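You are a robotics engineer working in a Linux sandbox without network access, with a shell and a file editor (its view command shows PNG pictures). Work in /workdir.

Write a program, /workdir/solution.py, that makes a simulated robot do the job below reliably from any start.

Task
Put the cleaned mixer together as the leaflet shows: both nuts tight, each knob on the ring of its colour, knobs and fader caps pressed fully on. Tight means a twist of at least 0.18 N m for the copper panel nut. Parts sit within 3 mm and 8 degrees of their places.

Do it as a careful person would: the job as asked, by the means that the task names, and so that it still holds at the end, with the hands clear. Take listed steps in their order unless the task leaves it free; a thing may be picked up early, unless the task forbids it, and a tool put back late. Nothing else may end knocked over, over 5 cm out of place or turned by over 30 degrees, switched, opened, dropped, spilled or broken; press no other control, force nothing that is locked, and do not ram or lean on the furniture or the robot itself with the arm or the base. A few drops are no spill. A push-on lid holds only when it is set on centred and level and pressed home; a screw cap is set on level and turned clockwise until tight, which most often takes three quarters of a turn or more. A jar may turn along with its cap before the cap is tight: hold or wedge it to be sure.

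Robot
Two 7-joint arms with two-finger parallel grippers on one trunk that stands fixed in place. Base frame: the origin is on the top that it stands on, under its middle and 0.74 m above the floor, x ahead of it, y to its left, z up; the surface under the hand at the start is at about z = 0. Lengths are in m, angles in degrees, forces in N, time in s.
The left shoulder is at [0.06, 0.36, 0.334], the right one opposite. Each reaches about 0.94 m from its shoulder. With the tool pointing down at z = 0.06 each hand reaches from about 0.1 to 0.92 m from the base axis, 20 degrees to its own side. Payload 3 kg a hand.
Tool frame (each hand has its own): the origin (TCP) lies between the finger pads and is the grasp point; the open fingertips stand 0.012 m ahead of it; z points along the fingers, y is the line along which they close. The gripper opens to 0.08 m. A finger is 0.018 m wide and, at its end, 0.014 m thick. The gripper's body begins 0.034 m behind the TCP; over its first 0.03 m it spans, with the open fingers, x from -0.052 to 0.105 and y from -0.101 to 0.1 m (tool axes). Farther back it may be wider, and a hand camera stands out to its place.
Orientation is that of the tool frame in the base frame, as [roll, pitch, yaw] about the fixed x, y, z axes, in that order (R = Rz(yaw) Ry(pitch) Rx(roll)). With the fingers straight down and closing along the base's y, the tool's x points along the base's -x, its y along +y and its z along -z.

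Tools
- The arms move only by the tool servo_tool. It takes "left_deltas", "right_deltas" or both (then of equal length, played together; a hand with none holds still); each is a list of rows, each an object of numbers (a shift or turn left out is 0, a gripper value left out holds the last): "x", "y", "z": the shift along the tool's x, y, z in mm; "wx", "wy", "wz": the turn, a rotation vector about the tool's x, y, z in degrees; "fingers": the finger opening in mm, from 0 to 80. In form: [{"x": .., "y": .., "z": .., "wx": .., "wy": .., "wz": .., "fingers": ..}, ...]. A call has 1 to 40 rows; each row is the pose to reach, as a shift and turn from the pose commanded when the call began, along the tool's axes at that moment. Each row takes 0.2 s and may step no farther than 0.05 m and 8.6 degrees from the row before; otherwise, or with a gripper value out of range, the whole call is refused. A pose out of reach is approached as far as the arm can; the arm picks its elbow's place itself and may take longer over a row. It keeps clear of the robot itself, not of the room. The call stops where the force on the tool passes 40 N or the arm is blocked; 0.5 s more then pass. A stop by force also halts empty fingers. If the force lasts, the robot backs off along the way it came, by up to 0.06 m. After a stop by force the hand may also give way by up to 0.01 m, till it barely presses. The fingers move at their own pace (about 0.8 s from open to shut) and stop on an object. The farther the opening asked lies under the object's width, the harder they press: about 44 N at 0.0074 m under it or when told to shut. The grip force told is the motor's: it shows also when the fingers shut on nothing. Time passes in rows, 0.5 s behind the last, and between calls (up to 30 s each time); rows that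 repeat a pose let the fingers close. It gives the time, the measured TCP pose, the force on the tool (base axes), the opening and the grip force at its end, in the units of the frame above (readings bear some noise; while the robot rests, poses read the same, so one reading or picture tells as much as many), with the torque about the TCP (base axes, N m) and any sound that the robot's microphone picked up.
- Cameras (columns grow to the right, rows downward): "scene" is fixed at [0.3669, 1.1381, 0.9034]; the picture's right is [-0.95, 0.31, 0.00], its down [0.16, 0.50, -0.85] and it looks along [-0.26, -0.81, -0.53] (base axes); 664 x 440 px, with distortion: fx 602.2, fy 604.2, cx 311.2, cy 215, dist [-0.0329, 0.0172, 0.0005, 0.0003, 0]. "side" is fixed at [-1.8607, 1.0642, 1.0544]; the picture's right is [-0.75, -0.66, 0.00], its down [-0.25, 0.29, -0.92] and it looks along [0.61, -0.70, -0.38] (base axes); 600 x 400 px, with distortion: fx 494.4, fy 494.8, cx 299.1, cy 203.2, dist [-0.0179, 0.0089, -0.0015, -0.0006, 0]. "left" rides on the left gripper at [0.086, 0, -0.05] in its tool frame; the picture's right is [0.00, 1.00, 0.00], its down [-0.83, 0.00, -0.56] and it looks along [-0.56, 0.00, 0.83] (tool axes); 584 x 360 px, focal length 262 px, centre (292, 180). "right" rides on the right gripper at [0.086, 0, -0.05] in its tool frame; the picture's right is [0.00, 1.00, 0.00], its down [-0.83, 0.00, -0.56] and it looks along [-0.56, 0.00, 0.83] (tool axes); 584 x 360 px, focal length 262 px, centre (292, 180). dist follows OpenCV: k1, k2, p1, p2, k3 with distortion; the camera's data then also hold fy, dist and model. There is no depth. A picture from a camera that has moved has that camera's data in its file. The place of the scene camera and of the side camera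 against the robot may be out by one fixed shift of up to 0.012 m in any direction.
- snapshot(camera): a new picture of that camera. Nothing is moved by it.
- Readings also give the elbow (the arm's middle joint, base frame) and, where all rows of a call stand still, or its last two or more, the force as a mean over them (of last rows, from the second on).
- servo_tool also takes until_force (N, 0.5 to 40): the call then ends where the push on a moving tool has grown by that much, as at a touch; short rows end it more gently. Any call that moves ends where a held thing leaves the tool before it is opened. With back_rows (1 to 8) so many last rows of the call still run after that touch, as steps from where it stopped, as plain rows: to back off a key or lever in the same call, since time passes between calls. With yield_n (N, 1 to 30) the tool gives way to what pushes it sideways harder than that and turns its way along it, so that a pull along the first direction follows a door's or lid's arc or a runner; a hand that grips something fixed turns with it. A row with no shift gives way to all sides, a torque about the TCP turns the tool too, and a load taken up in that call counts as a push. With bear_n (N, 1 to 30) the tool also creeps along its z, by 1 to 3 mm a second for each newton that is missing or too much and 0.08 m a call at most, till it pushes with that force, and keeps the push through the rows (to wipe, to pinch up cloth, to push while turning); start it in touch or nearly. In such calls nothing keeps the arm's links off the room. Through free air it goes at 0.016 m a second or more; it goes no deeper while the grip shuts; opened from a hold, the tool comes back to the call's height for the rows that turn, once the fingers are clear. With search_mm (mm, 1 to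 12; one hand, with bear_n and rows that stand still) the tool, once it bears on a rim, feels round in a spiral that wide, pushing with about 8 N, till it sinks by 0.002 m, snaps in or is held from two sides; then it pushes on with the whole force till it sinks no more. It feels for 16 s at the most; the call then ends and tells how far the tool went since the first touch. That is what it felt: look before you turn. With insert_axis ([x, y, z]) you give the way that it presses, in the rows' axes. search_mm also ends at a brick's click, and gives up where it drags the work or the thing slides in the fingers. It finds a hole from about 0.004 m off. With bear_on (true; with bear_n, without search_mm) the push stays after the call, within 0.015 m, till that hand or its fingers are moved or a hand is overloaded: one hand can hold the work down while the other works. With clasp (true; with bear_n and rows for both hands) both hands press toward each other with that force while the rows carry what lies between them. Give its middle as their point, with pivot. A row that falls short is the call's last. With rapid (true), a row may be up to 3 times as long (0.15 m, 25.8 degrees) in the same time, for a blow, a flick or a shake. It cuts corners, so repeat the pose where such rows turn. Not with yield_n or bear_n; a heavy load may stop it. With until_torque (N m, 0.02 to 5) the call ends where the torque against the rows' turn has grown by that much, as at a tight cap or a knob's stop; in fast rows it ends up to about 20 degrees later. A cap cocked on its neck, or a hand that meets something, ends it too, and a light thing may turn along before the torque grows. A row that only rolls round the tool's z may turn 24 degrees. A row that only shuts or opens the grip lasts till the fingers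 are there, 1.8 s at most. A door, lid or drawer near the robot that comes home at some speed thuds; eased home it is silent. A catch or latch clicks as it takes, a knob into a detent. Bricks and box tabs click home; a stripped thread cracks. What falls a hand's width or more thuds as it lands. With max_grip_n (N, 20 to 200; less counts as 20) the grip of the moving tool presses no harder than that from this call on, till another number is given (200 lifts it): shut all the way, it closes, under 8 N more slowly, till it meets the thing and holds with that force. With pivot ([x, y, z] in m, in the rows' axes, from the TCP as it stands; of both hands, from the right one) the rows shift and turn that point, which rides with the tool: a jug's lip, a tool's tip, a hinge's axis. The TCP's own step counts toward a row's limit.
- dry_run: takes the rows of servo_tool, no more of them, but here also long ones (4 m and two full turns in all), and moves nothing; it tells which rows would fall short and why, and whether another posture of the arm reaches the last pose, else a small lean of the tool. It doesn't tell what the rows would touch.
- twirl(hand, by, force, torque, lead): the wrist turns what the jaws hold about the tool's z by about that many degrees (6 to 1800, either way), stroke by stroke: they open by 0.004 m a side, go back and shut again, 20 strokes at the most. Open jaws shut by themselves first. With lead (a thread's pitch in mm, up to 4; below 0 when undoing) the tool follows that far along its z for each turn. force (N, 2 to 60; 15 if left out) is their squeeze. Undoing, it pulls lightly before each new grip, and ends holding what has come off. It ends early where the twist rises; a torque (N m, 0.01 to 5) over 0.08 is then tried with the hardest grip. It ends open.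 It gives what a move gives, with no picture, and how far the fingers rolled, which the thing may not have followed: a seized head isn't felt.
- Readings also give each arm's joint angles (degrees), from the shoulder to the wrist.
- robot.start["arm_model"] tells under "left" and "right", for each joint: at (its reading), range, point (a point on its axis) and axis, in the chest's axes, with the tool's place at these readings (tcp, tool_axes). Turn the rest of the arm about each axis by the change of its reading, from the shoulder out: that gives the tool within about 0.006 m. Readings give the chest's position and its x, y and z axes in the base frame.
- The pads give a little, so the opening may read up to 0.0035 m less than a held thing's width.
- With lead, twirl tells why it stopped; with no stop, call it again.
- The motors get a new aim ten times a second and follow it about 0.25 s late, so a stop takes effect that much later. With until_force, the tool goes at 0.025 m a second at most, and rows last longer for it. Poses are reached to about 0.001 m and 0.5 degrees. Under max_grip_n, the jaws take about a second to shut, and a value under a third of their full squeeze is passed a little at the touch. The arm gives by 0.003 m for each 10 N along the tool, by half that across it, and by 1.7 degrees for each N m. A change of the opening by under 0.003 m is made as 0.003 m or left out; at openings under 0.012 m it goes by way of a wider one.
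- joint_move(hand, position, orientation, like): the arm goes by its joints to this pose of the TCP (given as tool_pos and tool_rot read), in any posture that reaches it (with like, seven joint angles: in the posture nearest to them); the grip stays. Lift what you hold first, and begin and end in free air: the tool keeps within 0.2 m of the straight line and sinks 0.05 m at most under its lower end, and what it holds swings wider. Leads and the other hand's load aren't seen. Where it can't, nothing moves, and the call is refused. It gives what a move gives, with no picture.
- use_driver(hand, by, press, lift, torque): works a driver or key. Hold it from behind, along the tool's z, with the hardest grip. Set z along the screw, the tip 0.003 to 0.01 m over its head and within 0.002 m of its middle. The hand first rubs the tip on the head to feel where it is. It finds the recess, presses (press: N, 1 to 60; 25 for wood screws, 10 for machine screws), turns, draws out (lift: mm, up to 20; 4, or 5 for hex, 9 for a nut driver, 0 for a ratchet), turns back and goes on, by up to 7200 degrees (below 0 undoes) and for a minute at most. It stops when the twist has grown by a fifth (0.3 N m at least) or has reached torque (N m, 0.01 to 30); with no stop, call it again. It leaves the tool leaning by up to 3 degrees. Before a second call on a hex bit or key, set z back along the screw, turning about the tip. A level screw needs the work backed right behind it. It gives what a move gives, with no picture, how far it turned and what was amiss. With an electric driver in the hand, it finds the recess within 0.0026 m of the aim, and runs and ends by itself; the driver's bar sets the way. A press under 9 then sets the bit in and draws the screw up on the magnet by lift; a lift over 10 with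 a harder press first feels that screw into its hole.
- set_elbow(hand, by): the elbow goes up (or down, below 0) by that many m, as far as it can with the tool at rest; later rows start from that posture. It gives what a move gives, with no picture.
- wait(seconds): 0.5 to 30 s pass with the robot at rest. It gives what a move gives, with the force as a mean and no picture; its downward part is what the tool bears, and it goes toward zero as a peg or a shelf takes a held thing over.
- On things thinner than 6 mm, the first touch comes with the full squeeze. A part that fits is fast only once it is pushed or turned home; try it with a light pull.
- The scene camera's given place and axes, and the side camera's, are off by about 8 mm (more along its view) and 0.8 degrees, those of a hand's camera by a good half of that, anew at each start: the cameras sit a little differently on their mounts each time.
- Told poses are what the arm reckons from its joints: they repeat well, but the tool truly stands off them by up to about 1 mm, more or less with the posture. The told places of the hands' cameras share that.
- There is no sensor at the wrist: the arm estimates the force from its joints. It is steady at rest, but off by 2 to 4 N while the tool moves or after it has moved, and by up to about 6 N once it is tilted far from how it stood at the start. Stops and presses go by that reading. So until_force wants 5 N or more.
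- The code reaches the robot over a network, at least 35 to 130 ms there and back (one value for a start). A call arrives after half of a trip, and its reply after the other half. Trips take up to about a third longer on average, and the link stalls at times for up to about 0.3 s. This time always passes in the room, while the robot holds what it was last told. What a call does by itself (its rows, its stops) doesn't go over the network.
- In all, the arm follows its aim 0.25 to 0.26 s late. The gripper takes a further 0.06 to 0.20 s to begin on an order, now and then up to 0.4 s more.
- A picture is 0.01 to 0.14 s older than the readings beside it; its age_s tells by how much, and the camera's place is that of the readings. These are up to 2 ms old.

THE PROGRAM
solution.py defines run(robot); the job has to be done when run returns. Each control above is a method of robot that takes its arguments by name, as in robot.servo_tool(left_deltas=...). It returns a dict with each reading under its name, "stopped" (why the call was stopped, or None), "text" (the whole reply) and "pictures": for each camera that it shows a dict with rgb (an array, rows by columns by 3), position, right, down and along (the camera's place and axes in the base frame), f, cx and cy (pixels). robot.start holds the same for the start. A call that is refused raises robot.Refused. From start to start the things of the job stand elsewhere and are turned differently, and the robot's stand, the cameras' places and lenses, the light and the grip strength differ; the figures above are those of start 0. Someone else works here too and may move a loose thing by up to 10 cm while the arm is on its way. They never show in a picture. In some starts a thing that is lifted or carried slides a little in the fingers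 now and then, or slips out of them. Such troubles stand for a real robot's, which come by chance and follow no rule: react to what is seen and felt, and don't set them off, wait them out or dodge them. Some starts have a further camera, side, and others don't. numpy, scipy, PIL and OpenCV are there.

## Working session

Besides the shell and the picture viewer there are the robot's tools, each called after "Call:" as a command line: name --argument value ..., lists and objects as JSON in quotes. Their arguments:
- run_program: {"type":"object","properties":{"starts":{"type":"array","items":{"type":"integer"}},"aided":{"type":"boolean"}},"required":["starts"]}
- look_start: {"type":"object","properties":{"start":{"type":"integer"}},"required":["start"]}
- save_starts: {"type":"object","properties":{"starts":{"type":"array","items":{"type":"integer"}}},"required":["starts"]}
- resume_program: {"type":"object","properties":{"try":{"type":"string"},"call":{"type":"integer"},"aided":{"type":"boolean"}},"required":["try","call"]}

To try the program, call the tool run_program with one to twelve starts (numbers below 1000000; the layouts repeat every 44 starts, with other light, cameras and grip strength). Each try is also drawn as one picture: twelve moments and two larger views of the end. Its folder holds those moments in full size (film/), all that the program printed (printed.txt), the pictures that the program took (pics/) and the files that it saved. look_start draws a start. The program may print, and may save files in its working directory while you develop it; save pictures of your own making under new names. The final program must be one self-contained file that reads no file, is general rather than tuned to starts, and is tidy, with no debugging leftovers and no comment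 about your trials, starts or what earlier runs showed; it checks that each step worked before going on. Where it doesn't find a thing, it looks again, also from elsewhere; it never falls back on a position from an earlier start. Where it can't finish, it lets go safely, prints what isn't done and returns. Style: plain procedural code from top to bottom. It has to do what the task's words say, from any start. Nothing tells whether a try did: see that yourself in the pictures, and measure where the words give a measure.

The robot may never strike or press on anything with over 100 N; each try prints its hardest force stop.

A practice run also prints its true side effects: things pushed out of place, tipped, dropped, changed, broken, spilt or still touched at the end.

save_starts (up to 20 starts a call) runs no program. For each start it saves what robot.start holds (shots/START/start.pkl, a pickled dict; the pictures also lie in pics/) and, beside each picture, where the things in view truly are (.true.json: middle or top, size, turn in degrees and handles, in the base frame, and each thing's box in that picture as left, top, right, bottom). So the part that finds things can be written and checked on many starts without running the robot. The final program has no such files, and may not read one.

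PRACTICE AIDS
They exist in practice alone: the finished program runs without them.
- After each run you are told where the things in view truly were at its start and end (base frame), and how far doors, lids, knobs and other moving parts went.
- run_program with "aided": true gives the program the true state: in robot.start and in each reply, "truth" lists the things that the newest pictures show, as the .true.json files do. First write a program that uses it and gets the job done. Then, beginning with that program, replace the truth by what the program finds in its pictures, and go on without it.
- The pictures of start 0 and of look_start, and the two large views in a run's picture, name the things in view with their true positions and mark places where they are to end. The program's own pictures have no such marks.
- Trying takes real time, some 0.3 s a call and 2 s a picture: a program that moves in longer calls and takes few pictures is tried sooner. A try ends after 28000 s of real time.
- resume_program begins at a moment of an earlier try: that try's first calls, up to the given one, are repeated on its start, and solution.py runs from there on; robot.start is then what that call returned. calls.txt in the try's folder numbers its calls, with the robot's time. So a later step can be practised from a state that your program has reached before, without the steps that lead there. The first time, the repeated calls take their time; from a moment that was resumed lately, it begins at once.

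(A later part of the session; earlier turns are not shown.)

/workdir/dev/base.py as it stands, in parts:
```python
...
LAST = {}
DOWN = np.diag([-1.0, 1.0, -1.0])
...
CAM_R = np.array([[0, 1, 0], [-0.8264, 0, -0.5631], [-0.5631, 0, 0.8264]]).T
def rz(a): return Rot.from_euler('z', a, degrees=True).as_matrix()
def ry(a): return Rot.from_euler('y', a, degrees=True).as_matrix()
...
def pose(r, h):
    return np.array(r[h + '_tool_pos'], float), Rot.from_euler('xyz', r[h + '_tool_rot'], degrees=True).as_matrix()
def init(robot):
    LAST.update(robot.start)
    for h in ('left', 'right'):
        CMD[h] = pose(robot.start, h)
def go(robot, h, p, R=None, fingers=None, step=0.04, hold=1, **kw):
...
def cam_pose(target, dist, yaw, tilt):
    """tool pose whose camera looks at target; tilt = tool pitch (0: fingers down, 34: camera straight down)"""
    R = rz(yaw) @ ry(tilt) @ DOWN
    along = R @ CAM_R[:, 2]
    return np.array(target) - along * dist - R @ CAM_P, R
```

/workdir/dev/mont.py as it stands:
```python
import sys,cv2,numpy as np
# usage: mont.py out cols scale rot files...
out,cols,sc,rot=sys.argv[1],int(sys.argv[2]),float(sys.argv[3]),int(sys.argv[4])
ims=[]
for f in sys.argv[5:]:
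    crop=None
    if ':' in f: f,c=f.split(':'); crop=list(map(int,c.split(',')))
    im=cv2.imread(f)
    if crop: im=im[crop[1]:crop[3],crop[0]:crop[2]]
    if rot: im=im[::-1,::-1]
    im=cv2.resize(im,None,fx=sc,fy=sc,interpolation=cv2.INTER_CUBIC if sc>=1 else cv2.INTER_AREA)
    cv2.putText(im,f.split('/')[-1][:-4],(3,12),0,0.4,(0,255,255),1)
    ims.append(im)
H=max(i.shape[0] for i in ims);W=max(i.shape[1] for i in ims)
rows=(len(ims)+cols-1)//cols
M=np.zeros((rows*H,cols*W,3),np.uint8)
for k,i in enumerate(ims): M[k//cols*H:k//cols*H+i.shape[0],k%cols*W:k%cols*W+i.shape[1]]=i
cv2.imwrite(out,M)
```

View /tmp/a.png

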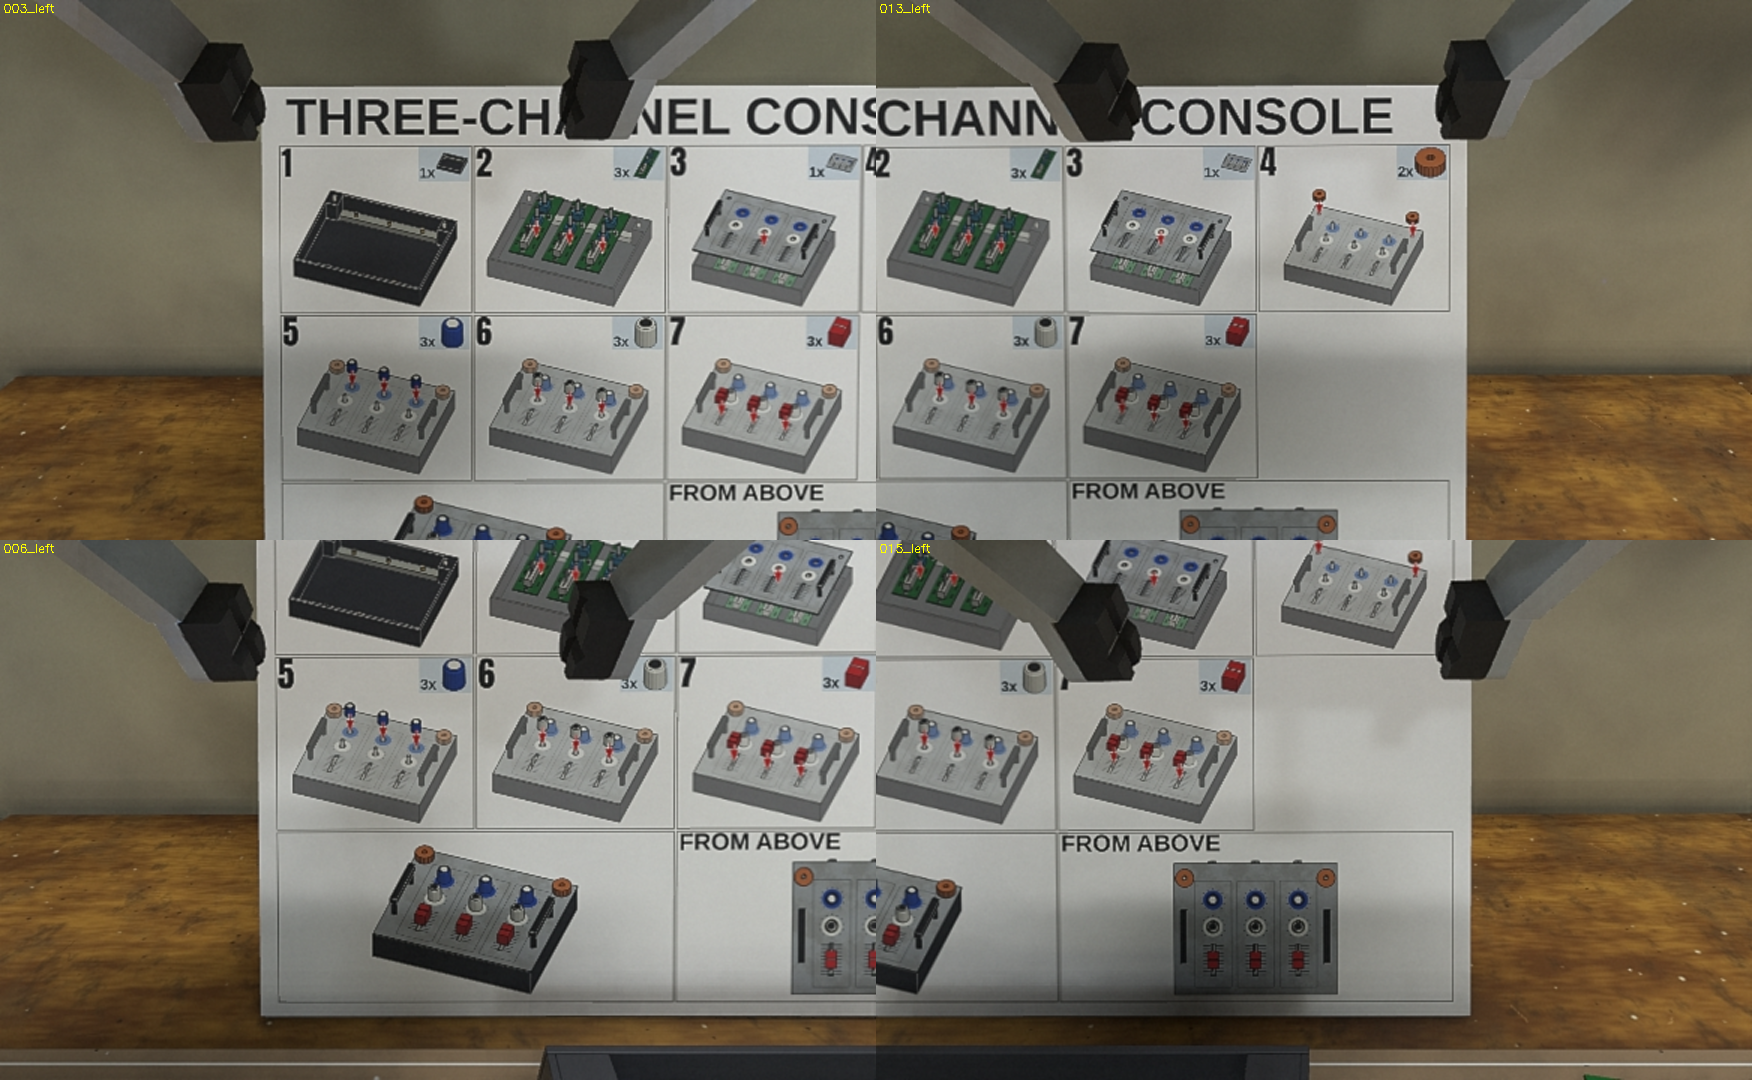

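View /tmp/b.png

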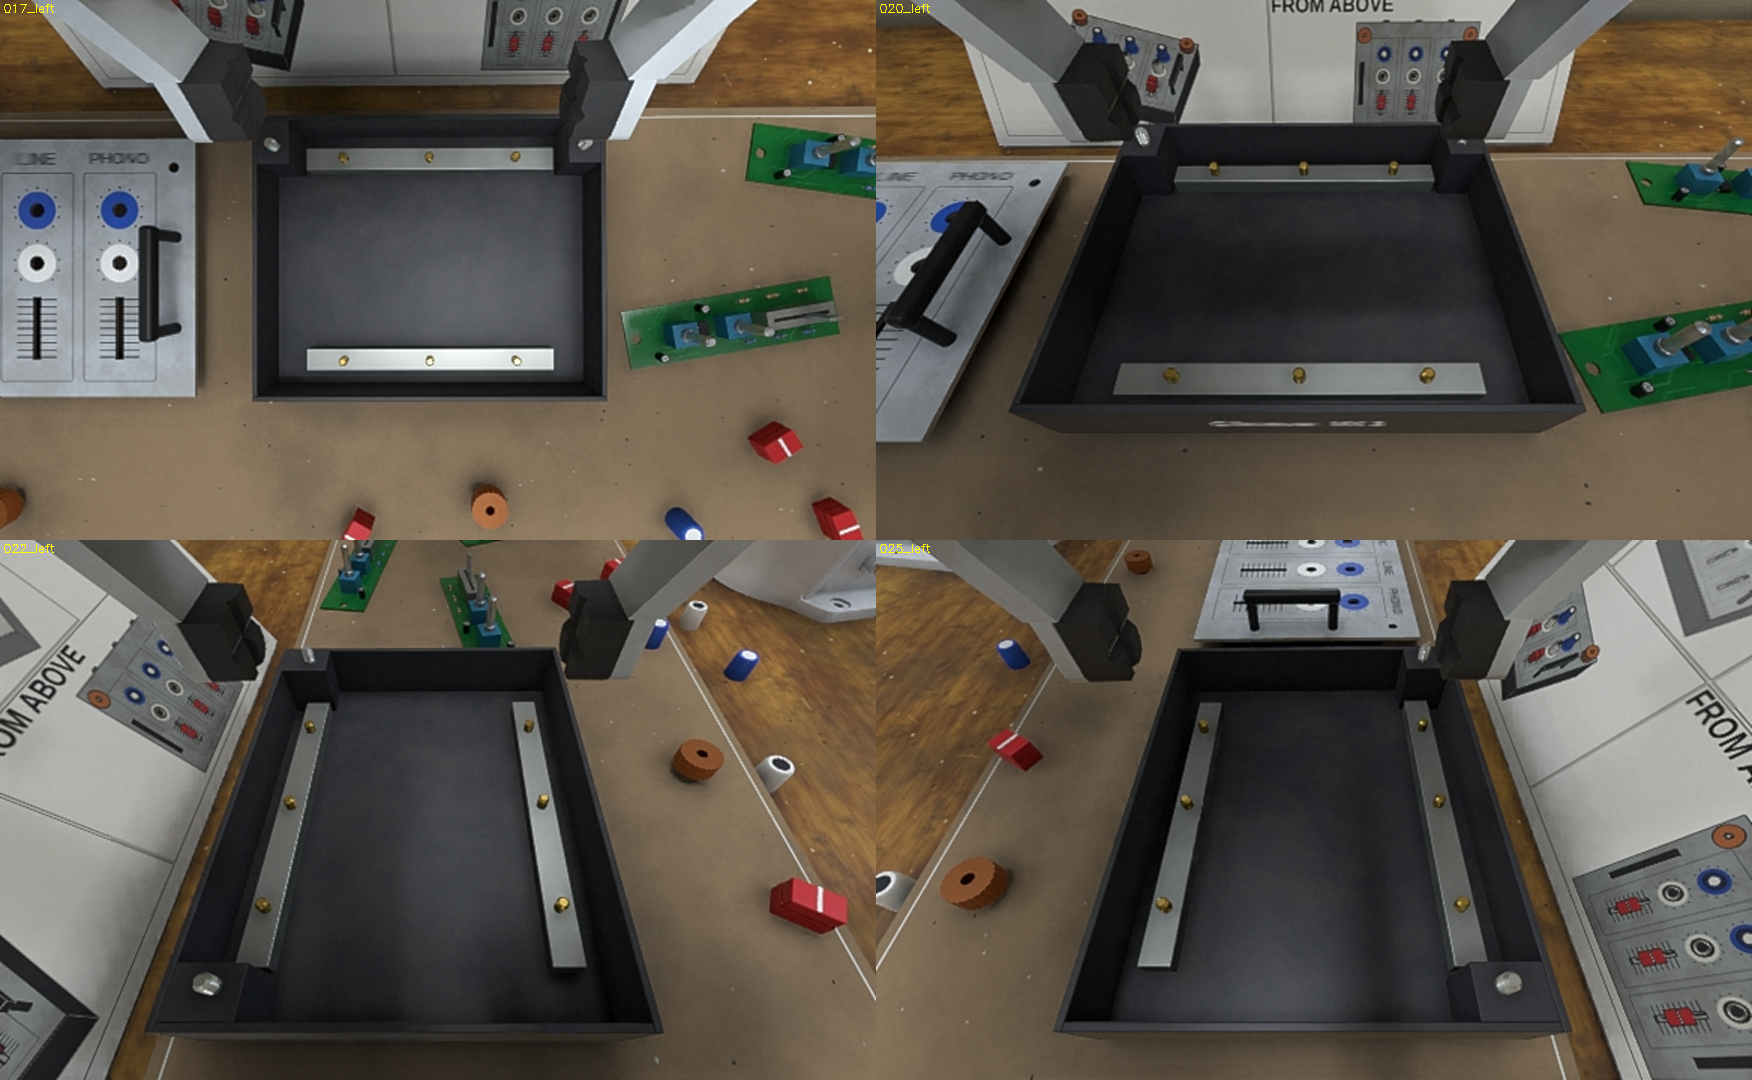

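```bash
cd /workdir; P=runs/003_start0/pics; python3 dev/mont.py /tmp/a.png 2 1.5 1 $P/027_left.png $P/032_left.png $P/040_right.png $P/046_right.png;  python3 dev/mont.py /tmp/b.png 2 1.5 1 $P/052_right.png $P/058_right.png $P/065_right.png $P/030_left.png
```

```text
(no output)
```

View /tmp/a.png

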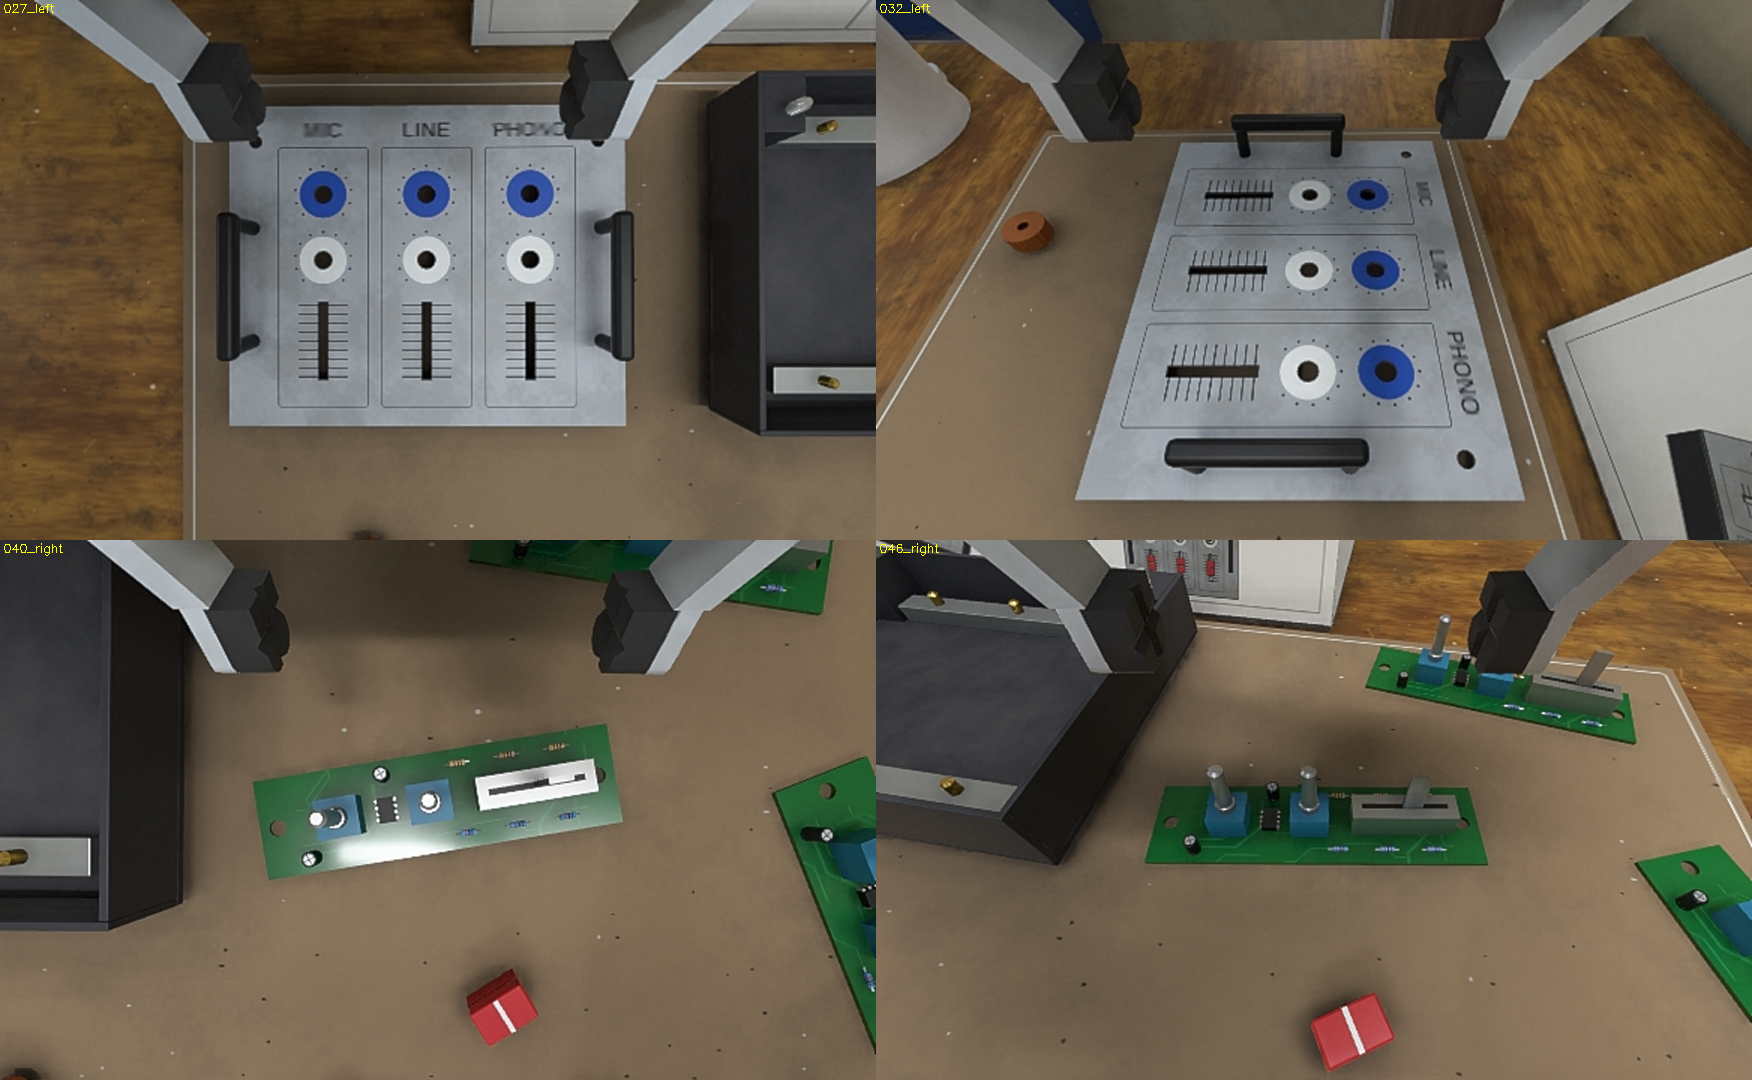

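View /tmp/b.png

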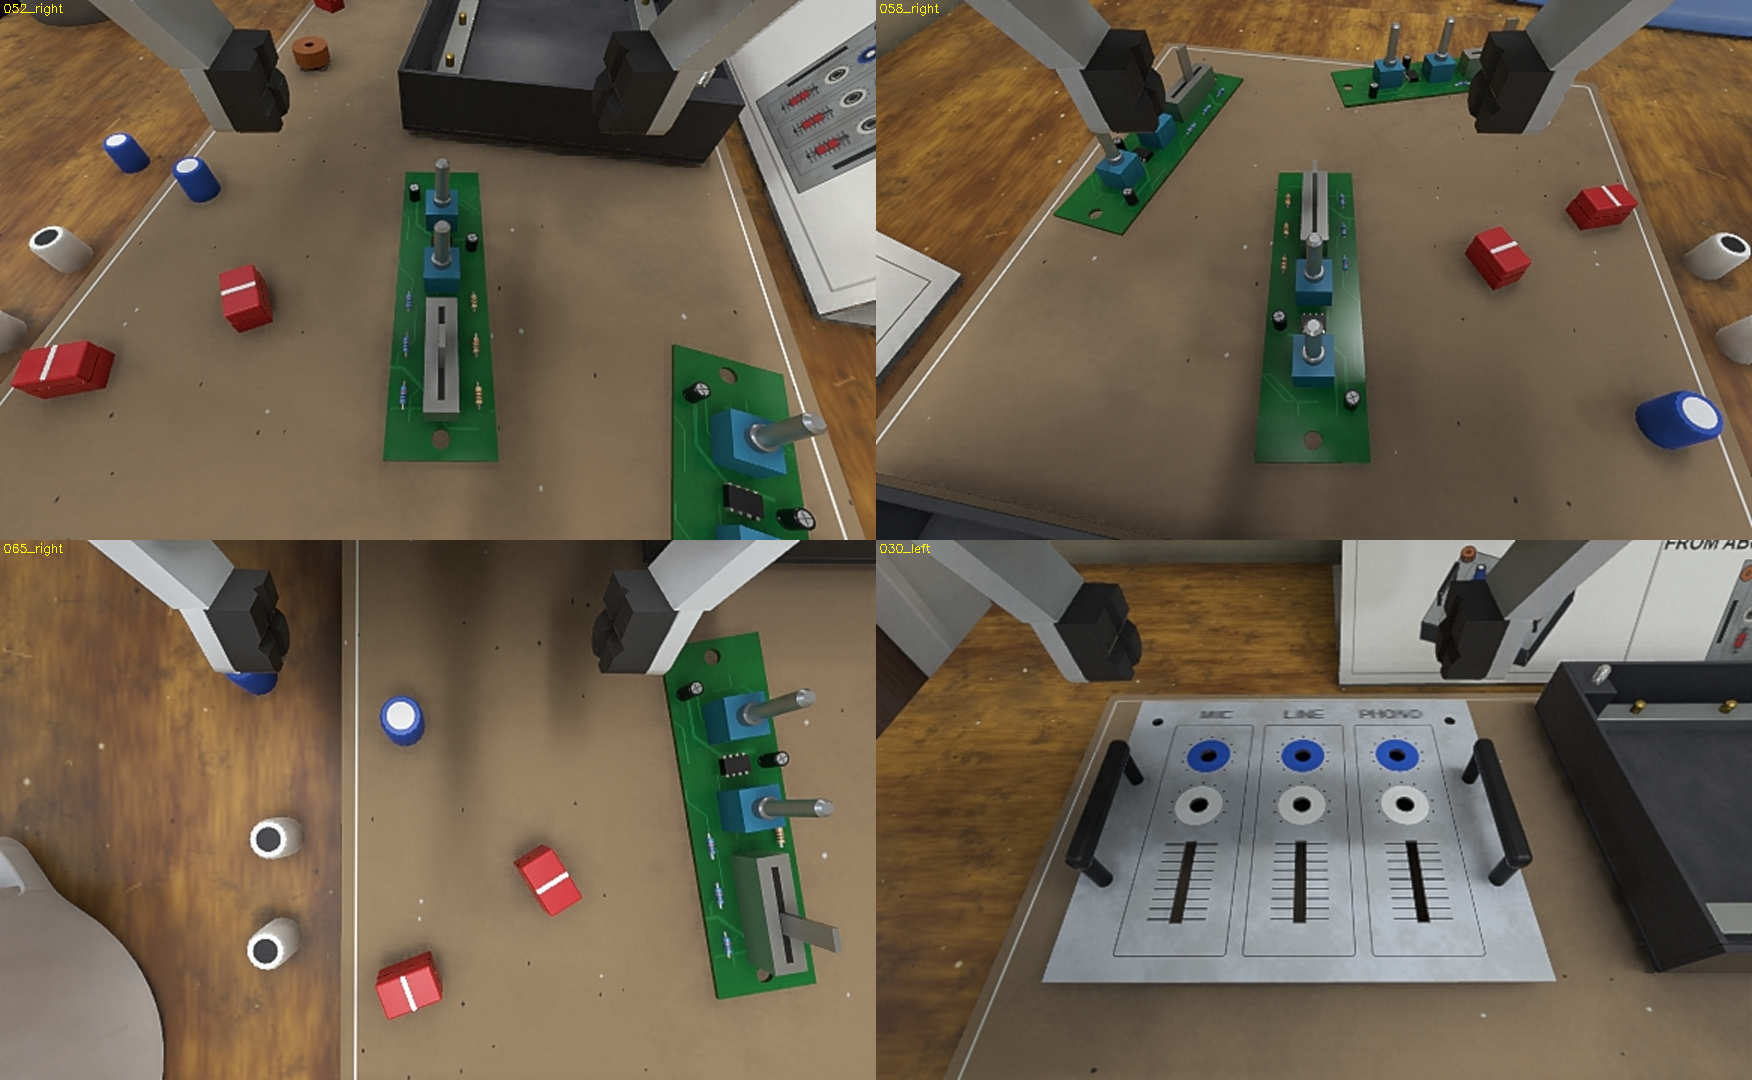

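```bash
cd /workdir; cat > dev/p2.py <<'E'
def snap(robot, h, tag):
    r = robot.snapshot(camera=h)
    pic = r['pictures'][h]
    LOG.append(dict(tag=tag, h=h, pic=pic, pos=LAST[h + '_tool_pos'], rot=LAST[h + '_tool_rot'], q=LAST[h + '_joint angles'], w=LAST[h + '_gripper_width'], truth=r.get('truth')))
    return pic
LOG = []
def run(robot):
    init(robot)
    go(robot, 'right', [0.35, -0.45, 0.3], DOWN)
    for t in ([0.41, 0.21, 0.03], [0.41, -0.05, 0.03]):
        for d, yaw, tilt in [(0.2, 0, 34), (0.2, 0, 0), (0.2, -45, 10), (0.2, -90, 20), (0.19, -90, -10), (0.2, -135, 10), (0.2, -60, 34), (0.16, 0, 15), (0.2, 45, 10), (0.2, 80, 20), (0.27, 0, 20)]:
            p, R = cam_pose(t, d, yaw, tilt)
            r = go(robot, 'left', p, R, hold=2)
            print(p, r['left_tool_pos'], r['left_tool_rot'], r['left_joint angles'])
            snap(robot, 'left', 'panel' if t[1] > 0 else 'case')
    go(robot, 'left', [0.4, 0.4, 0.3], DOWN)
    for t in ([0.371, -0.255, 0.03], [0.41, -0.05, 0.03]):
        for d, yaw, tilt in [(0.16, 0, 34), (0.16, 0, 0), (0.16, 45, 10), (0.16, 100, 20), (0.17, 100, -10), (0.16, 60, 34), (0.14, 10, 15), (0.16, -45, 10), (0.16, -80, 20), (0.22, 0, 20)]:
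            p, R = cam_pose(t, d + (0.04 if t[1] > -0.1 else 0), yaw, tilt)
            r = go(robot, 'right', p, R, hold=2)
            print(p, r['right_tool_pos'], r['right_tool_rot'], r['right_joint angles'])
            snap(robot, 'right', 'card' if t[1] < -0.1 else 'case')
    # gripper views
    go(robot, 'right', [0.42, -0.15, 0.25], rz(90) @ ry(-50) @ DOWN)
    for yaw, f in ((0, 80), (-90, 80), (-90, 10), (-45, 40)):
        go(robot, 'left', [0.42, 0.06, 0.25], rz(yaw) @ DOWN, fingers=f, hold=4)
        snap(robot, 'right', 'grip')
    pickle.dump(LOG, open('log.pkl', 'wb'))
E
cat dev/base.py dev/p2.py > solution.py
```

```text
(no output)
```

Call:
run_program --starts '[0]' --aided true

```text
start 0: the program ran to its end; ended at 130 s after 95 calls; force stops 0; side effects: none; picture: runs/004_start0/film.png
truly, at the start (base frame, m): channel card middle [0.371, -0.255, 0.031], turned 10.0 degrees; channel card middle [0.478, -0.341, 0.031], turned -8.0 degrees; channel card middle [0.316, -0.436, 0.031], turned -68.0 degrees; mixer panel middle [0.41, 0.21, 0.04], turned -90.0 degrees; copper panel nut middle [0.247, 0.242, 0.019], turned 68.0 degrees; copper panel nut middle [0.25, -0.089, 0.019], turned 50.0 degrees; blue knob middle [0.171, -0.195, 0.009], turned -130.0 degrees; white knob middle [0.199, -0.088, 0.009], turned 128.0 degrees; fader cap middle [0.292, -0.28, 0.02], turned 32.0 degrees; blue knob middle [0.236, -0.219, 0.021], turned 120.0 degrees; white knob middle [0.183, -0.265, 0.009], turned -79.0 degrees; fader cap middle [0.239, -0.321, 0.02], turned 111.0 degrees; blue knob middle [0.173, 0.114, 0.009], turned 98.0 degrees; white knob middle [0.182, -0.309, 0.009], turned -127.0 degrees; fader cap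 middle [0.231, 0.0, 0.02], turned 61.0 degrees; mixer leaflet middle [0.636, -0.026, 0.133], turned -90.0 degrees
truly, at the end (base frame, m): channel card middle [0.371, -0.255, 0.031], turned 10.0 degrees; channel card middle [0.478, -0.341, 0.031], turned -8.0 degrees; channel card middle [0.316, -0.436, 0.031], turned -68.0 degrees; mixer panel middle [0.41, 0.21, 0.04], turned -90.0 degrees; copper panel nut middle [0.247, 0.242, 0.019], turned 68.0 degrees; copper panel nut middle [0.25, -0.089, 0.019], turned 50.0 degrees; blue knob middle [0.171, -0.195, 0.009], turned -130.0 degrees; white knob middle [0.199, -0.088, 0.009], turned 128.0 degrees; fader cap middle [0.292, -0.28, 0.02], turned 32.0 degrees; blue knob middle [0.236, -0.219, 0.021], turned 120.0 degrees; white knob middle [0.183, -0.265, 0.009], turned -79.0 degrees; fader cap middle [0.239, -0.321, 0.02], turned 111.0 degrees; blue knob middle [0.173, 0.114, 0.009], turned 98.0 degrees; white knob middle [0.182, -0.309, 0.009], turned -127.0 degrees; fader cap middle [0.231, 0.0, 0.02], turned 61.0 degrees; mixer case middle [0.415, -0.05, 0.037], turned -90.0 degrees
9.8, -34.1, -179.7] [6.3, 13.8, 6.8, 138.3, 6.8, 61.5, 8.2]
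[ 0.366904 -0.255     0.112224] [0.3667, -0.255, 0.1128] [179.7, -0.2, 179.9] [9.7, -8.2, 10.7, 169.7, 5.9, 18.5, 14.7]
[ 0.3782438 -0.2477562  0.1116861] [0.3784, -0.2482, 0.1121] [179.8, -10.1, -135.0] [11.3, -3.7, 9.2, 161.4, -6.5, 31.7, -18.8]
[ 0.36678499 -0.23109548  0.1086662 ] [0.3665, -0.2308, 0.1088] [-179.9, -20.0, -79.8] [13.8, -3.6, 13.2, 162.3, -36.1, 32.2, -40.6]
[ 0.37539196 -0.27990805  0.11742421] [0.375, -0.28, 0.1175] [-180.0, 9.9, -79.9] [26.1, -9.2, -12.8, 169.0, 22.6, 20.8, -107.9]
[ 0.39229167 -0.21812175  0.10045724] [0.3925, -0.2185, 0.1013] [-179.9, -33.8, -120.2] [21.6, 11.2, 8.0, 142.5, -21.0, 58.4, -13.8]
[ 0.39456172 -0.25084543  0.09160277] [0.3947, -0.251, 0.0919] [-180.0, -14.9, -170.0] [14.2, 4.1, 3.2, 154.9, 2.8, 35.8, 5.0]
[ 0.3782438 -0.2622438  0.1116861] [0.3781, -0.2619, 0.1124] [-179.9, -9.9, 134.9] [13.2, -5.4, 3.1, 164.4, 19.9, 27.3, 43.2]
[ 0.37521501 -0.27890452  0.1086662 ] [0.3754, -0.2792, 0.1094] [179.8, -20.0, 99.9] [13.2, -5.7, -1.1, 165.8, 48.0, 27.2, 47.7]
[ 0.38048356 -0.255       0.16681541] [0.3802, -0.2547, 0.1674] [179.9, -20.0, 179.9] [14.2, -8.5, 1.6, 153.6, 7.1, 54.5, 10.8]
[ 0.45239478 -0.05        0.14045717] [0.4524, -0.0499, 0.1412] [179.9, -34.0, 179.9] [22.7, 24.1, 10.1, 114.7, 14.6, 71.3, 24.7]
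[ 0.38338 -0.05     0.14528] [0.3832, -0.0502, 0.1462] [-180.0, 0.2, 179.9] [32.0, 2.8, 11.6, 147.5, -1.4, 29.6, 44.9]
[ 0.40561776 -0.05438224  0.14815115] [0.4053, -0.0545, 0.1484] [179.7, -10.0, -135.1] [28.5, 7.8, 13.0, 137.6, -2.9, 44.7, -1.1]
[ 0.40749713 -0.03580551  0.14743234] [0.4073, -0.0357, 0.1476] [-179.9, -20.2, -80.1] [31.1, 11.7, 16.4, 132.5, -24.8, 51.7, -34.2]
[ 0.41924055 -0.10240578  0.14606676] [0.4194, -0.1027, 0.1465] [-179.9, 10.0, -79.9] [18.1, 1.3, 17.0, 150.7, 20.8, 25.2, -83.6]
[ 0.43119739 -0.01328505  0.14045717] [0.4307, -0.0133, 0.1409] [179.9, -34.1, -120.0] [36.6, 27.7, 10.2, 108.0, -12.0, 78.7, -6.8]
[ 0.42056128 -0.04813776  0.12936205] [0.4205, -0.0483, 0.1297] [180.0, -15.1, -170.0] [31.9, 13.7, 6.9, 132.2, 7.6, 47.8, 23.1]
[ 0.40561776 -0.04561776  0.14815115] [0.4059, -0.0456, 0.1488] [180.0, -10.1, 134.9] [35.5, 5.6, 5.0, 142.7, 17.3, 33.8, 71.0]
[ 0.41250287 -0.06419449  0.14743234] [0.4124, -0.0645, 0.148] [179.9, -20.1, 100.0] [33.3, 3.2, 5.8, 148.1, 44.0, 25.0, 79.5]
[ 0.40962374 -0.05        0.20558155] [0.4098, -0.0509, 0.2058] [-180.0, -19.9, 179.8] [31.0, 5.0, 6.5, 130.4, 13.1, 61.2, 29.7]
```

```bash
cd /workdir; ls runs; ls runs/004_start0; tail -45 runs/004_start0/printed.txt
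```

```text
002_start1
003_start0
004_start0
calls.txt
film
film.png
log.pkl
pics
printed.txt
solution.py
[0.45239478 0.21       0.14045717] [0.4524, 0.2102, 0.1403] [-179.9, -34.0, 179.8] [13.3, 14.8, 3.7, 128.5, 9.1, 69.7, 11.3]
[0.38338 0.21    0.14528] [0.3836, 0.2097, 0.1453] [180.0, 0.0, 179.7] [17.2, -10.5, 8.6, 164.0, 3.5, 26.4, 22.2]
[0.40561776 0.21438224 0.14815115] [0.4057, 0.2143, 0.1482] [-180.0, -9.9, 135.0] [18.8, -4.8, 5.1, 154.3, -4.9, 39.8, -17.1]
[0.41       0.19558654 0.14743234] [0.4103, 0.1959, 0.1473] [-179.9, -20.1, 89.9] [21.6, -1.7, 8.7, 150.8, -24.8, 44.2, -39.9]
[0.41       0.24925326 0.13174548] [0.4103, 0.2496, 0.1317] [-180.0, 10.0, 90.2] [24.4, -6.3, -7.1, 163.0, 23.9, 22.0, -94.6]
[0.41438224 0.21438224 0.14815115] [0.4144, 0.2149, 0.1483] [179.9, -10.2, 45.1] [19.8, -7.4, 2.9, 160.9, -22.3, 24.3, -91.9]
[0.43119739 0.17328505 0.14045717] [0.4313, 0.1733, 0.14] [180.0, -34.1, 120.0] [23.0, 13.3, 9.8, 131.2, -18.3, 68.0, -15.0]
[0.4273247  0.21       0.11048241] [0.4277, 0.2106, 0.1106] [-180.0, -15.0, 180.0] [16.1, 6.3, 4.5, 147.2, 7.3, 40.9, 14.5]
[0.40561776 0.20561776 0.14815115] [0.4059, 0.2059, 0.148] [-179.8, -9.9, -135.4] [16.7, -6.1, 5.7, 157.1, 17.8, 34.0, 51.8]
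[0.41250287 0.22419449 0.14743234] [0.4127, 0.2247, 0.1471] [-179.8, -20.2, -100.2] [15.6, -6.8, 2.2, 159.1, 41.4, 31.5, 61.3]
[0.40715878 0.21       0.21527309] [0.4075, 0.2107, 0.2151] [-179.8, -19.8, -180.0] [17.4, -8.5, 2.9, 144.7, 8.3, 62.7, 15.2]
[ 0.45239478 -0.05        0.14045717] [0.4521, -0.0496, 0.14] [179.9, -34.0, -179.9] [30.7, 32.8, 10.2, 100.9, 16.5, 74.1, 32.2]
[ 0.38338 -0.05     0.14528] [0.3832, -0.0496, 0.1452] [180.0, 0.2, -179.8] [44.7, 12.8, 6.9, 133.2, -3.0, 33.9, 54.0]
[ 0.40561776 -0.04561776  0.14815115] [0.4055, -0.0454, 0.1478] [-180.0, -9.9, 135.1] [37.1, 17.9, 12.4, 123.0, -4.0, 49.5, 7.3]
[ 0.41       -0.06441346  0.14743234] [0.4104, -0.0639, 0.1473] [-179.8, -20.0, 90.1] [39.0, 24.0, 15.7, 113.3, -20.1, 61.9, -23.2]
[ 0.41       -0.01074674  0.13174548] [0.4099, -0.0103, 0.1318] [179.9, 10.1, 90.1] [20.7, 12.7, 24.5, 140.7, 5.4, 20.7, -50.5]
[ 0.41438224 -0.04561776  0.14815115] [0.415, -0.0452, 0.1479] [180.0, -9.9, 44.9] [28.9, 16.4, 21.6, 128.0, -25.0, 40.2, -65.7]
[ 0.43119739 -0.08671495  0.14045717] [0.431, -0.0862, 0.1408] [179.7, -34.0, 120.3] [43.9, 40.0, 10.0, 87.2, -10.1, 87.4, -2.7]
[ 0.4273247  -0.05        0.11048241] [0.4276, -0.0492, 0.1106] [-179.8, -14.9, 180.0] [40.0, 24.5, 5.7, 119.0, 11.4, 47.5, 37.0]
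[ 0.40561776 -0.05438224  0.14815115] [0.4057, -0.054, 0.1478] [-180.0, -9.8, -134.9] [47.5, 14.8, 1.0, 129.6, 16.3, 36.1, 80.4]
[ 0.41250287 -0.03580551  0.14743234] [0.4129, -0.0354, 0.1477] [-179.7, -19.8, -100.0] [44.6, 11.8, 3.3, 137.1, 39.6, 23.4, 92.3]
[ 0.40715878 -0.05        0.21527309] [0.4077, -0.0491, 0.2151] [-179.8, -20.1, 179.9] [38.8, 13.9, 6.8, 116.9, 14.2, 64.1, 37.7]
[ 0.41358334 -0.255       0.10045724] [0.4134, -0.2553, 0.1009] [179.8, -34.1, -179.7] [6.3, 13.8, 6.8, 138.3, 6.8, 61.5, 8.2]
[ 0.366904 -0.255     0.112224] [0.3667, -0.255, 0.1128] [179.7, -0.2, 179.9] [9.7, -8.2, 10.7, 169.7, 5.9, 18.5, 14.7]
[ 0.3782438 -0.2477562  0.1116861] [0.3784, -0.2482, 0.1121] [179.8, -10.1, -135.0] [11.3, -3.7, 9.2, 161.4, -6.5, 31.7, -18.8]
[ 0.36678499 -0.23109548  0.1086662 ] [0.3665, -0.2308, 0.1088] [-179.9, -20.0, -79.8] [13.8, -3.6, 13.2, 162.3, -36.1, 32.2, -40.6]
[ 0.37539196 -0.27990805  0.11742421] [0.375, -0.28, 0.1175] [-180.0, 9.9, -79.9] [26.1, -9.2, -12.8, 169.0, 22.6, 20.8, -107.9]
[ 0.39229167 -0.21812175  0.10045724] [0.3925, -0.2185, 0.1013] [-179.9, -33.8, -120.2] [21.6, 11.2, 8.0, 142.5, -21.0, 58.4, -13.8]
[ 0.39456172 -0.25084543  0.09160277] [0.3947, -0.251, 0.0919] [-180.0, -14.9, -170.0] [14.2, 4.1, 3.2, 154.9, 2.8, 35.8, 5.0]
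[ 0.3782438 -0.2622438  0.1116861] [0.3781, -0.2619, 0.1124] [-179.9, -9.9, 134.9] [13.2, -5.4, 3.1, 164.4, 19.9, 27.3, 43.2]
[ 0.37521501 -0.27890452  0.1086662 ] [0.3754, -0.2792, 0.1094] [179.8, -20.0, 99.9] [13.2, -5.7, -1.1, 165.8, 48.0, 27.2, 47.7]
[ 0.38048356 -0.255       0.16681541] [0.3802, -0.2547, 0.1674] [179.9, -20.0, 179.9] [14.2, -8.5, 1.6, 153.6, 7.1, 54.5, 10.8]
[ 0.45239478 -0.05        0.14045717] [0.4524, -0.0499, 0.1412] [179.9, -34.0, 179.9] [22.7, 24.1, 10.1, 114.7, 14.6, 71.3, 24.7]
[ 0.38338 -0.05     0.14528] [0.3832, -0.0502, 0.1462] [-180.0, 0.2, 179.9] [32.0, 2.8, 11.6, 147.5, -1.4, 29.6, 44.9]
[ 0.40561776 -0.05438224  0.14815115] [0.4053, -0.0545, 0.1484] [179.7, -10.0, -135.1] [28.5, 7.8, 13.0, 137.6, -2.9, 44.7, -1.1]
[ 0.40749713 -0.03580551  0.14743234] [0.4073, -0.0357, 0.1476] [-179.9, -20.2, -80.1] [31.1, 11.7, 16.4, 132.5, -24.8, 51.7, -34.2]
[ 0.41924055 -0.10240578  0.14606676] [0.4194, -0.1027, 0.1465] [-179.9, 10.0, -79.9] [18.1, 1.3, 17.0, 150.7, 20.8, 25.2, -83.6]
[ 0.43119739 -0.01328505  0.14045717] [0.4307, -0.0133, 0.1409] [179.9, -34.1, -120.0] [36.6, 27.7, 10.2, 108.0, -12.0, 78.7, -6.8]
[ 0.42056128 -0.04813776  0.12936205] [0.4205, -0.0483, 0.1297] [180.0, -15.1, -170.0] [31.9, 13.7, 6.9, 132.2, 7.6, 47.8, 23.1]
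[ 0.40561776 -0.04561776  0.14815115] [0.4059, -0.0456, 0.1488] [180.0, -10.1, 134.9] [35.5, 5.6, 5.0, 142.7, 17.3, 33.8, 71.0]
[ 0.41250287 -0.06419449  0.14743234] [0.4124, -0.0645, 0.148] [179.9, -20.1, 100.0] [33.3, 3.2, 5.8, 148.1, 44.0, 25.0, 79.5]
[ 0.40962374 -0.05        0.20558155] [0.4098, -0.0509, 0.2058] [-180.0, -19.9, 179.8] [31.0, 5.0, 6.5, 130.4, 13.1, 61.2, 29.7]
```

```bash
cd /workdir; ls runs/004_start0/pics/*.png | tail -5; F=$(ls runs/004_start0/pics/*_right.png | tail -4); python3 dev/mont.py /tmp/a.png 2 1.5 1 $F
```

```text
runs/004_start0/pics/104_right.png
runs/004_start0/pics/108_right.png
runs/004_start0/pics/111_right.png
runs/004_start0/pics/113_right.png
runs/004_start0/pics/115_right.png
```

View /tmp/a.png

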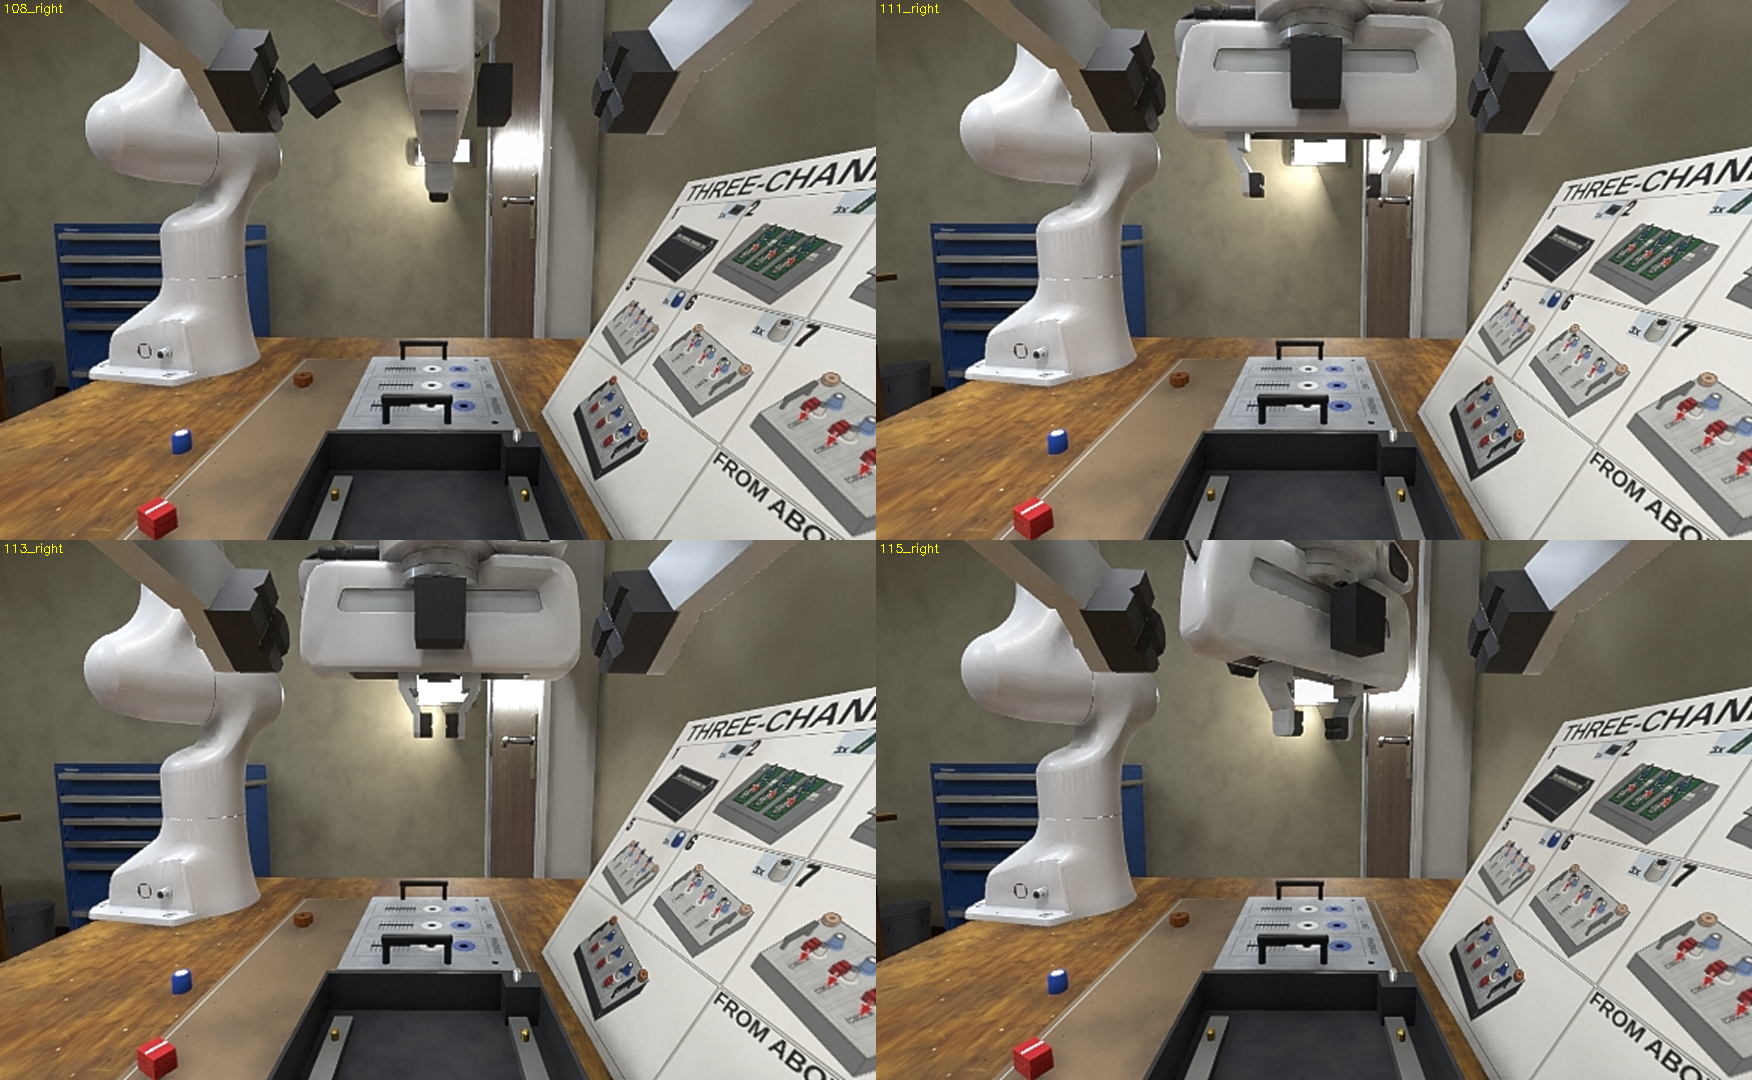

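```bash
cd /workdir; cat > dev/a1.py <<'E'
import pickle,numpy as np
from scipy.spatial.transform import Rotation as Rot
np.set_printoptions(precision=2,suppress=True,linewidth=150)
exec(open('dev/base.py').read())
L=pickle.load(open('runs/004_start0/log.pkl','rb'))
for l in L[::3]:
    p=l['pic']; R=Rot.from_euler('xyz',l['rot'],degrees=True).as_matrix()
    Rc=np.array([p['right'],p['down'],p['along']]).T
    print(l['h'],R.T@(p['position']-l['pos'])*1000, Rot.from_matrix(CAM_R.T@R.T@Rc).as_rotvec(degrees=True),p['age_s'])
print([t for t in L[12]['truth'] if 'case' in t['name'] or 'board' in t['name']])
for s in range(8):
    d=pickle.load(open(f'shots/{s}/start.pkl','rb'))
    for h in ('left','right'):
        p=d['pictures'][h]; pos,R=pose(d,h)
        Rc=np.array([p['right'],p['down'],p['along']]).T
        print(s,h,R.T@(p['position']-pos)*1000, Rot.from_matrix(CAM_R.T@R.T@Rc).as_rotvec(degrees=True))
E
python3 dev/a1.py; python3 dev/mont.py /tmp/a.png 4 0.75 0 $(for s in 0 1 2 3 4 5 6 7 8 9 10 11; do echo shots/$s/pics/000_right.png; done)
```

```text
left [ 85.53  -0.04 -49.9 ] [-0.03  0.01  0.04] 0.033
left [ 85.55  -0.1  -50.16] [ 0.12  0.01 -0.  ] 0.053
left [ 85.69  -0.11 -49.83] [0.02 0.07 0.09] 0.041
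left [ 85.48  -0.33 -49.96] [-0.02 -0.01  0.06] 0.049
left [ 85.53  -0.2  -49.9 ] [ 0.05 -0.03  0.09] 0.054
left [ 85.78  -0.25 -49.92] [0.09 0.02 0.07] 0.037
left [ 85.36  -0.08 -50.14] [ 0.01 -0.01  0.01] 0.034
left [ 85.7   -0.28 -49.99] [-0.03  0.01 -0.  ] 0.055
right [ 86.11  -0.6  -49.98] [-0.03 -0.07  0.06] 0.039
right [ 86.2   -0.94 -50.  ] [0.01 0.04 0.03] 0.046
right [ 86.17  -0.65 -49.94] [ 0.09  0.02 -0.02] 0.024
right [ 86.12  -0.85 -50.3 ] [ 0.06 -0.03  0.03] 0.042
right [ 86.41  -0.65 -49.86] [-0.   -0.06  0.01] 0.045
right [ 86.32  -0.63 -50.34] [0.02 0.02 0.02] 0.034
right [ 86.3   -0.86 -50.42] [ 0.03 -0.04 -0.05] 0.021
right [ 86.24  -0.7  -50.35] [ 0.03 -0.13 -0.04] 0.033
[{'name': 'mixer case', 'centre': [0.415, -0.05, 0.037], 'size': [0.21, 0.17, 0.05], 'yaw': -90.0, 'tilt': 0, 'foot_top_z': [0.012, 0.062]}]
0 left [ 85.3  -0.1 -50.2] [-0.03 -0.04  0.1 ]
0 right [ 86.3  -1.2 -50.3] [0.04 0.01 0.12]
1 left [ 85.7   -0.05 -49.6 ] [-0.04  0.04 -0.08]
1 right [ 86.1  -1.1 -50. ] [-0.05  0.08 -0.03]
2 left [ 85.5  -0.  -49.9] [ 0.06  0.02 -0.06]
2 right [ 85.81  -0.85 -50.25] [ 0.08  0.02 -0.04]
3 left [ 85.4  -0.1 -50.1] [0.02 0.07 0.04]
3 right [ 85.9  -0.6 -50. ] [0.06 0.05 0.04]
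4 left [ 85.4  -0.1 -49.9] [ 0.07  0.03 -0.1 ]
4 right [ 85.91  -0.75 -50.05] [ 0.05  0.04 -0.11]
5 left [ 85.49  -0.2  -50.05] [0.07 0.02 0.07]
5 right [ 86.1  -1.  -49.8] [0.1  0.01 0.04]
6 left [ 85.1  -0.2 -50.2] [ 0.04  0.07 -0.  ]
6 right [ 86.2  -0.7 -49.8] [0.01 0.06 0.04]
7 left [ 85.4   -0.05 -50.1 ] [-0.06  0.05 -0.06]
7 right [ 86.11  -0.74 -50.15] [-0.04  0.06 -0.08]
```

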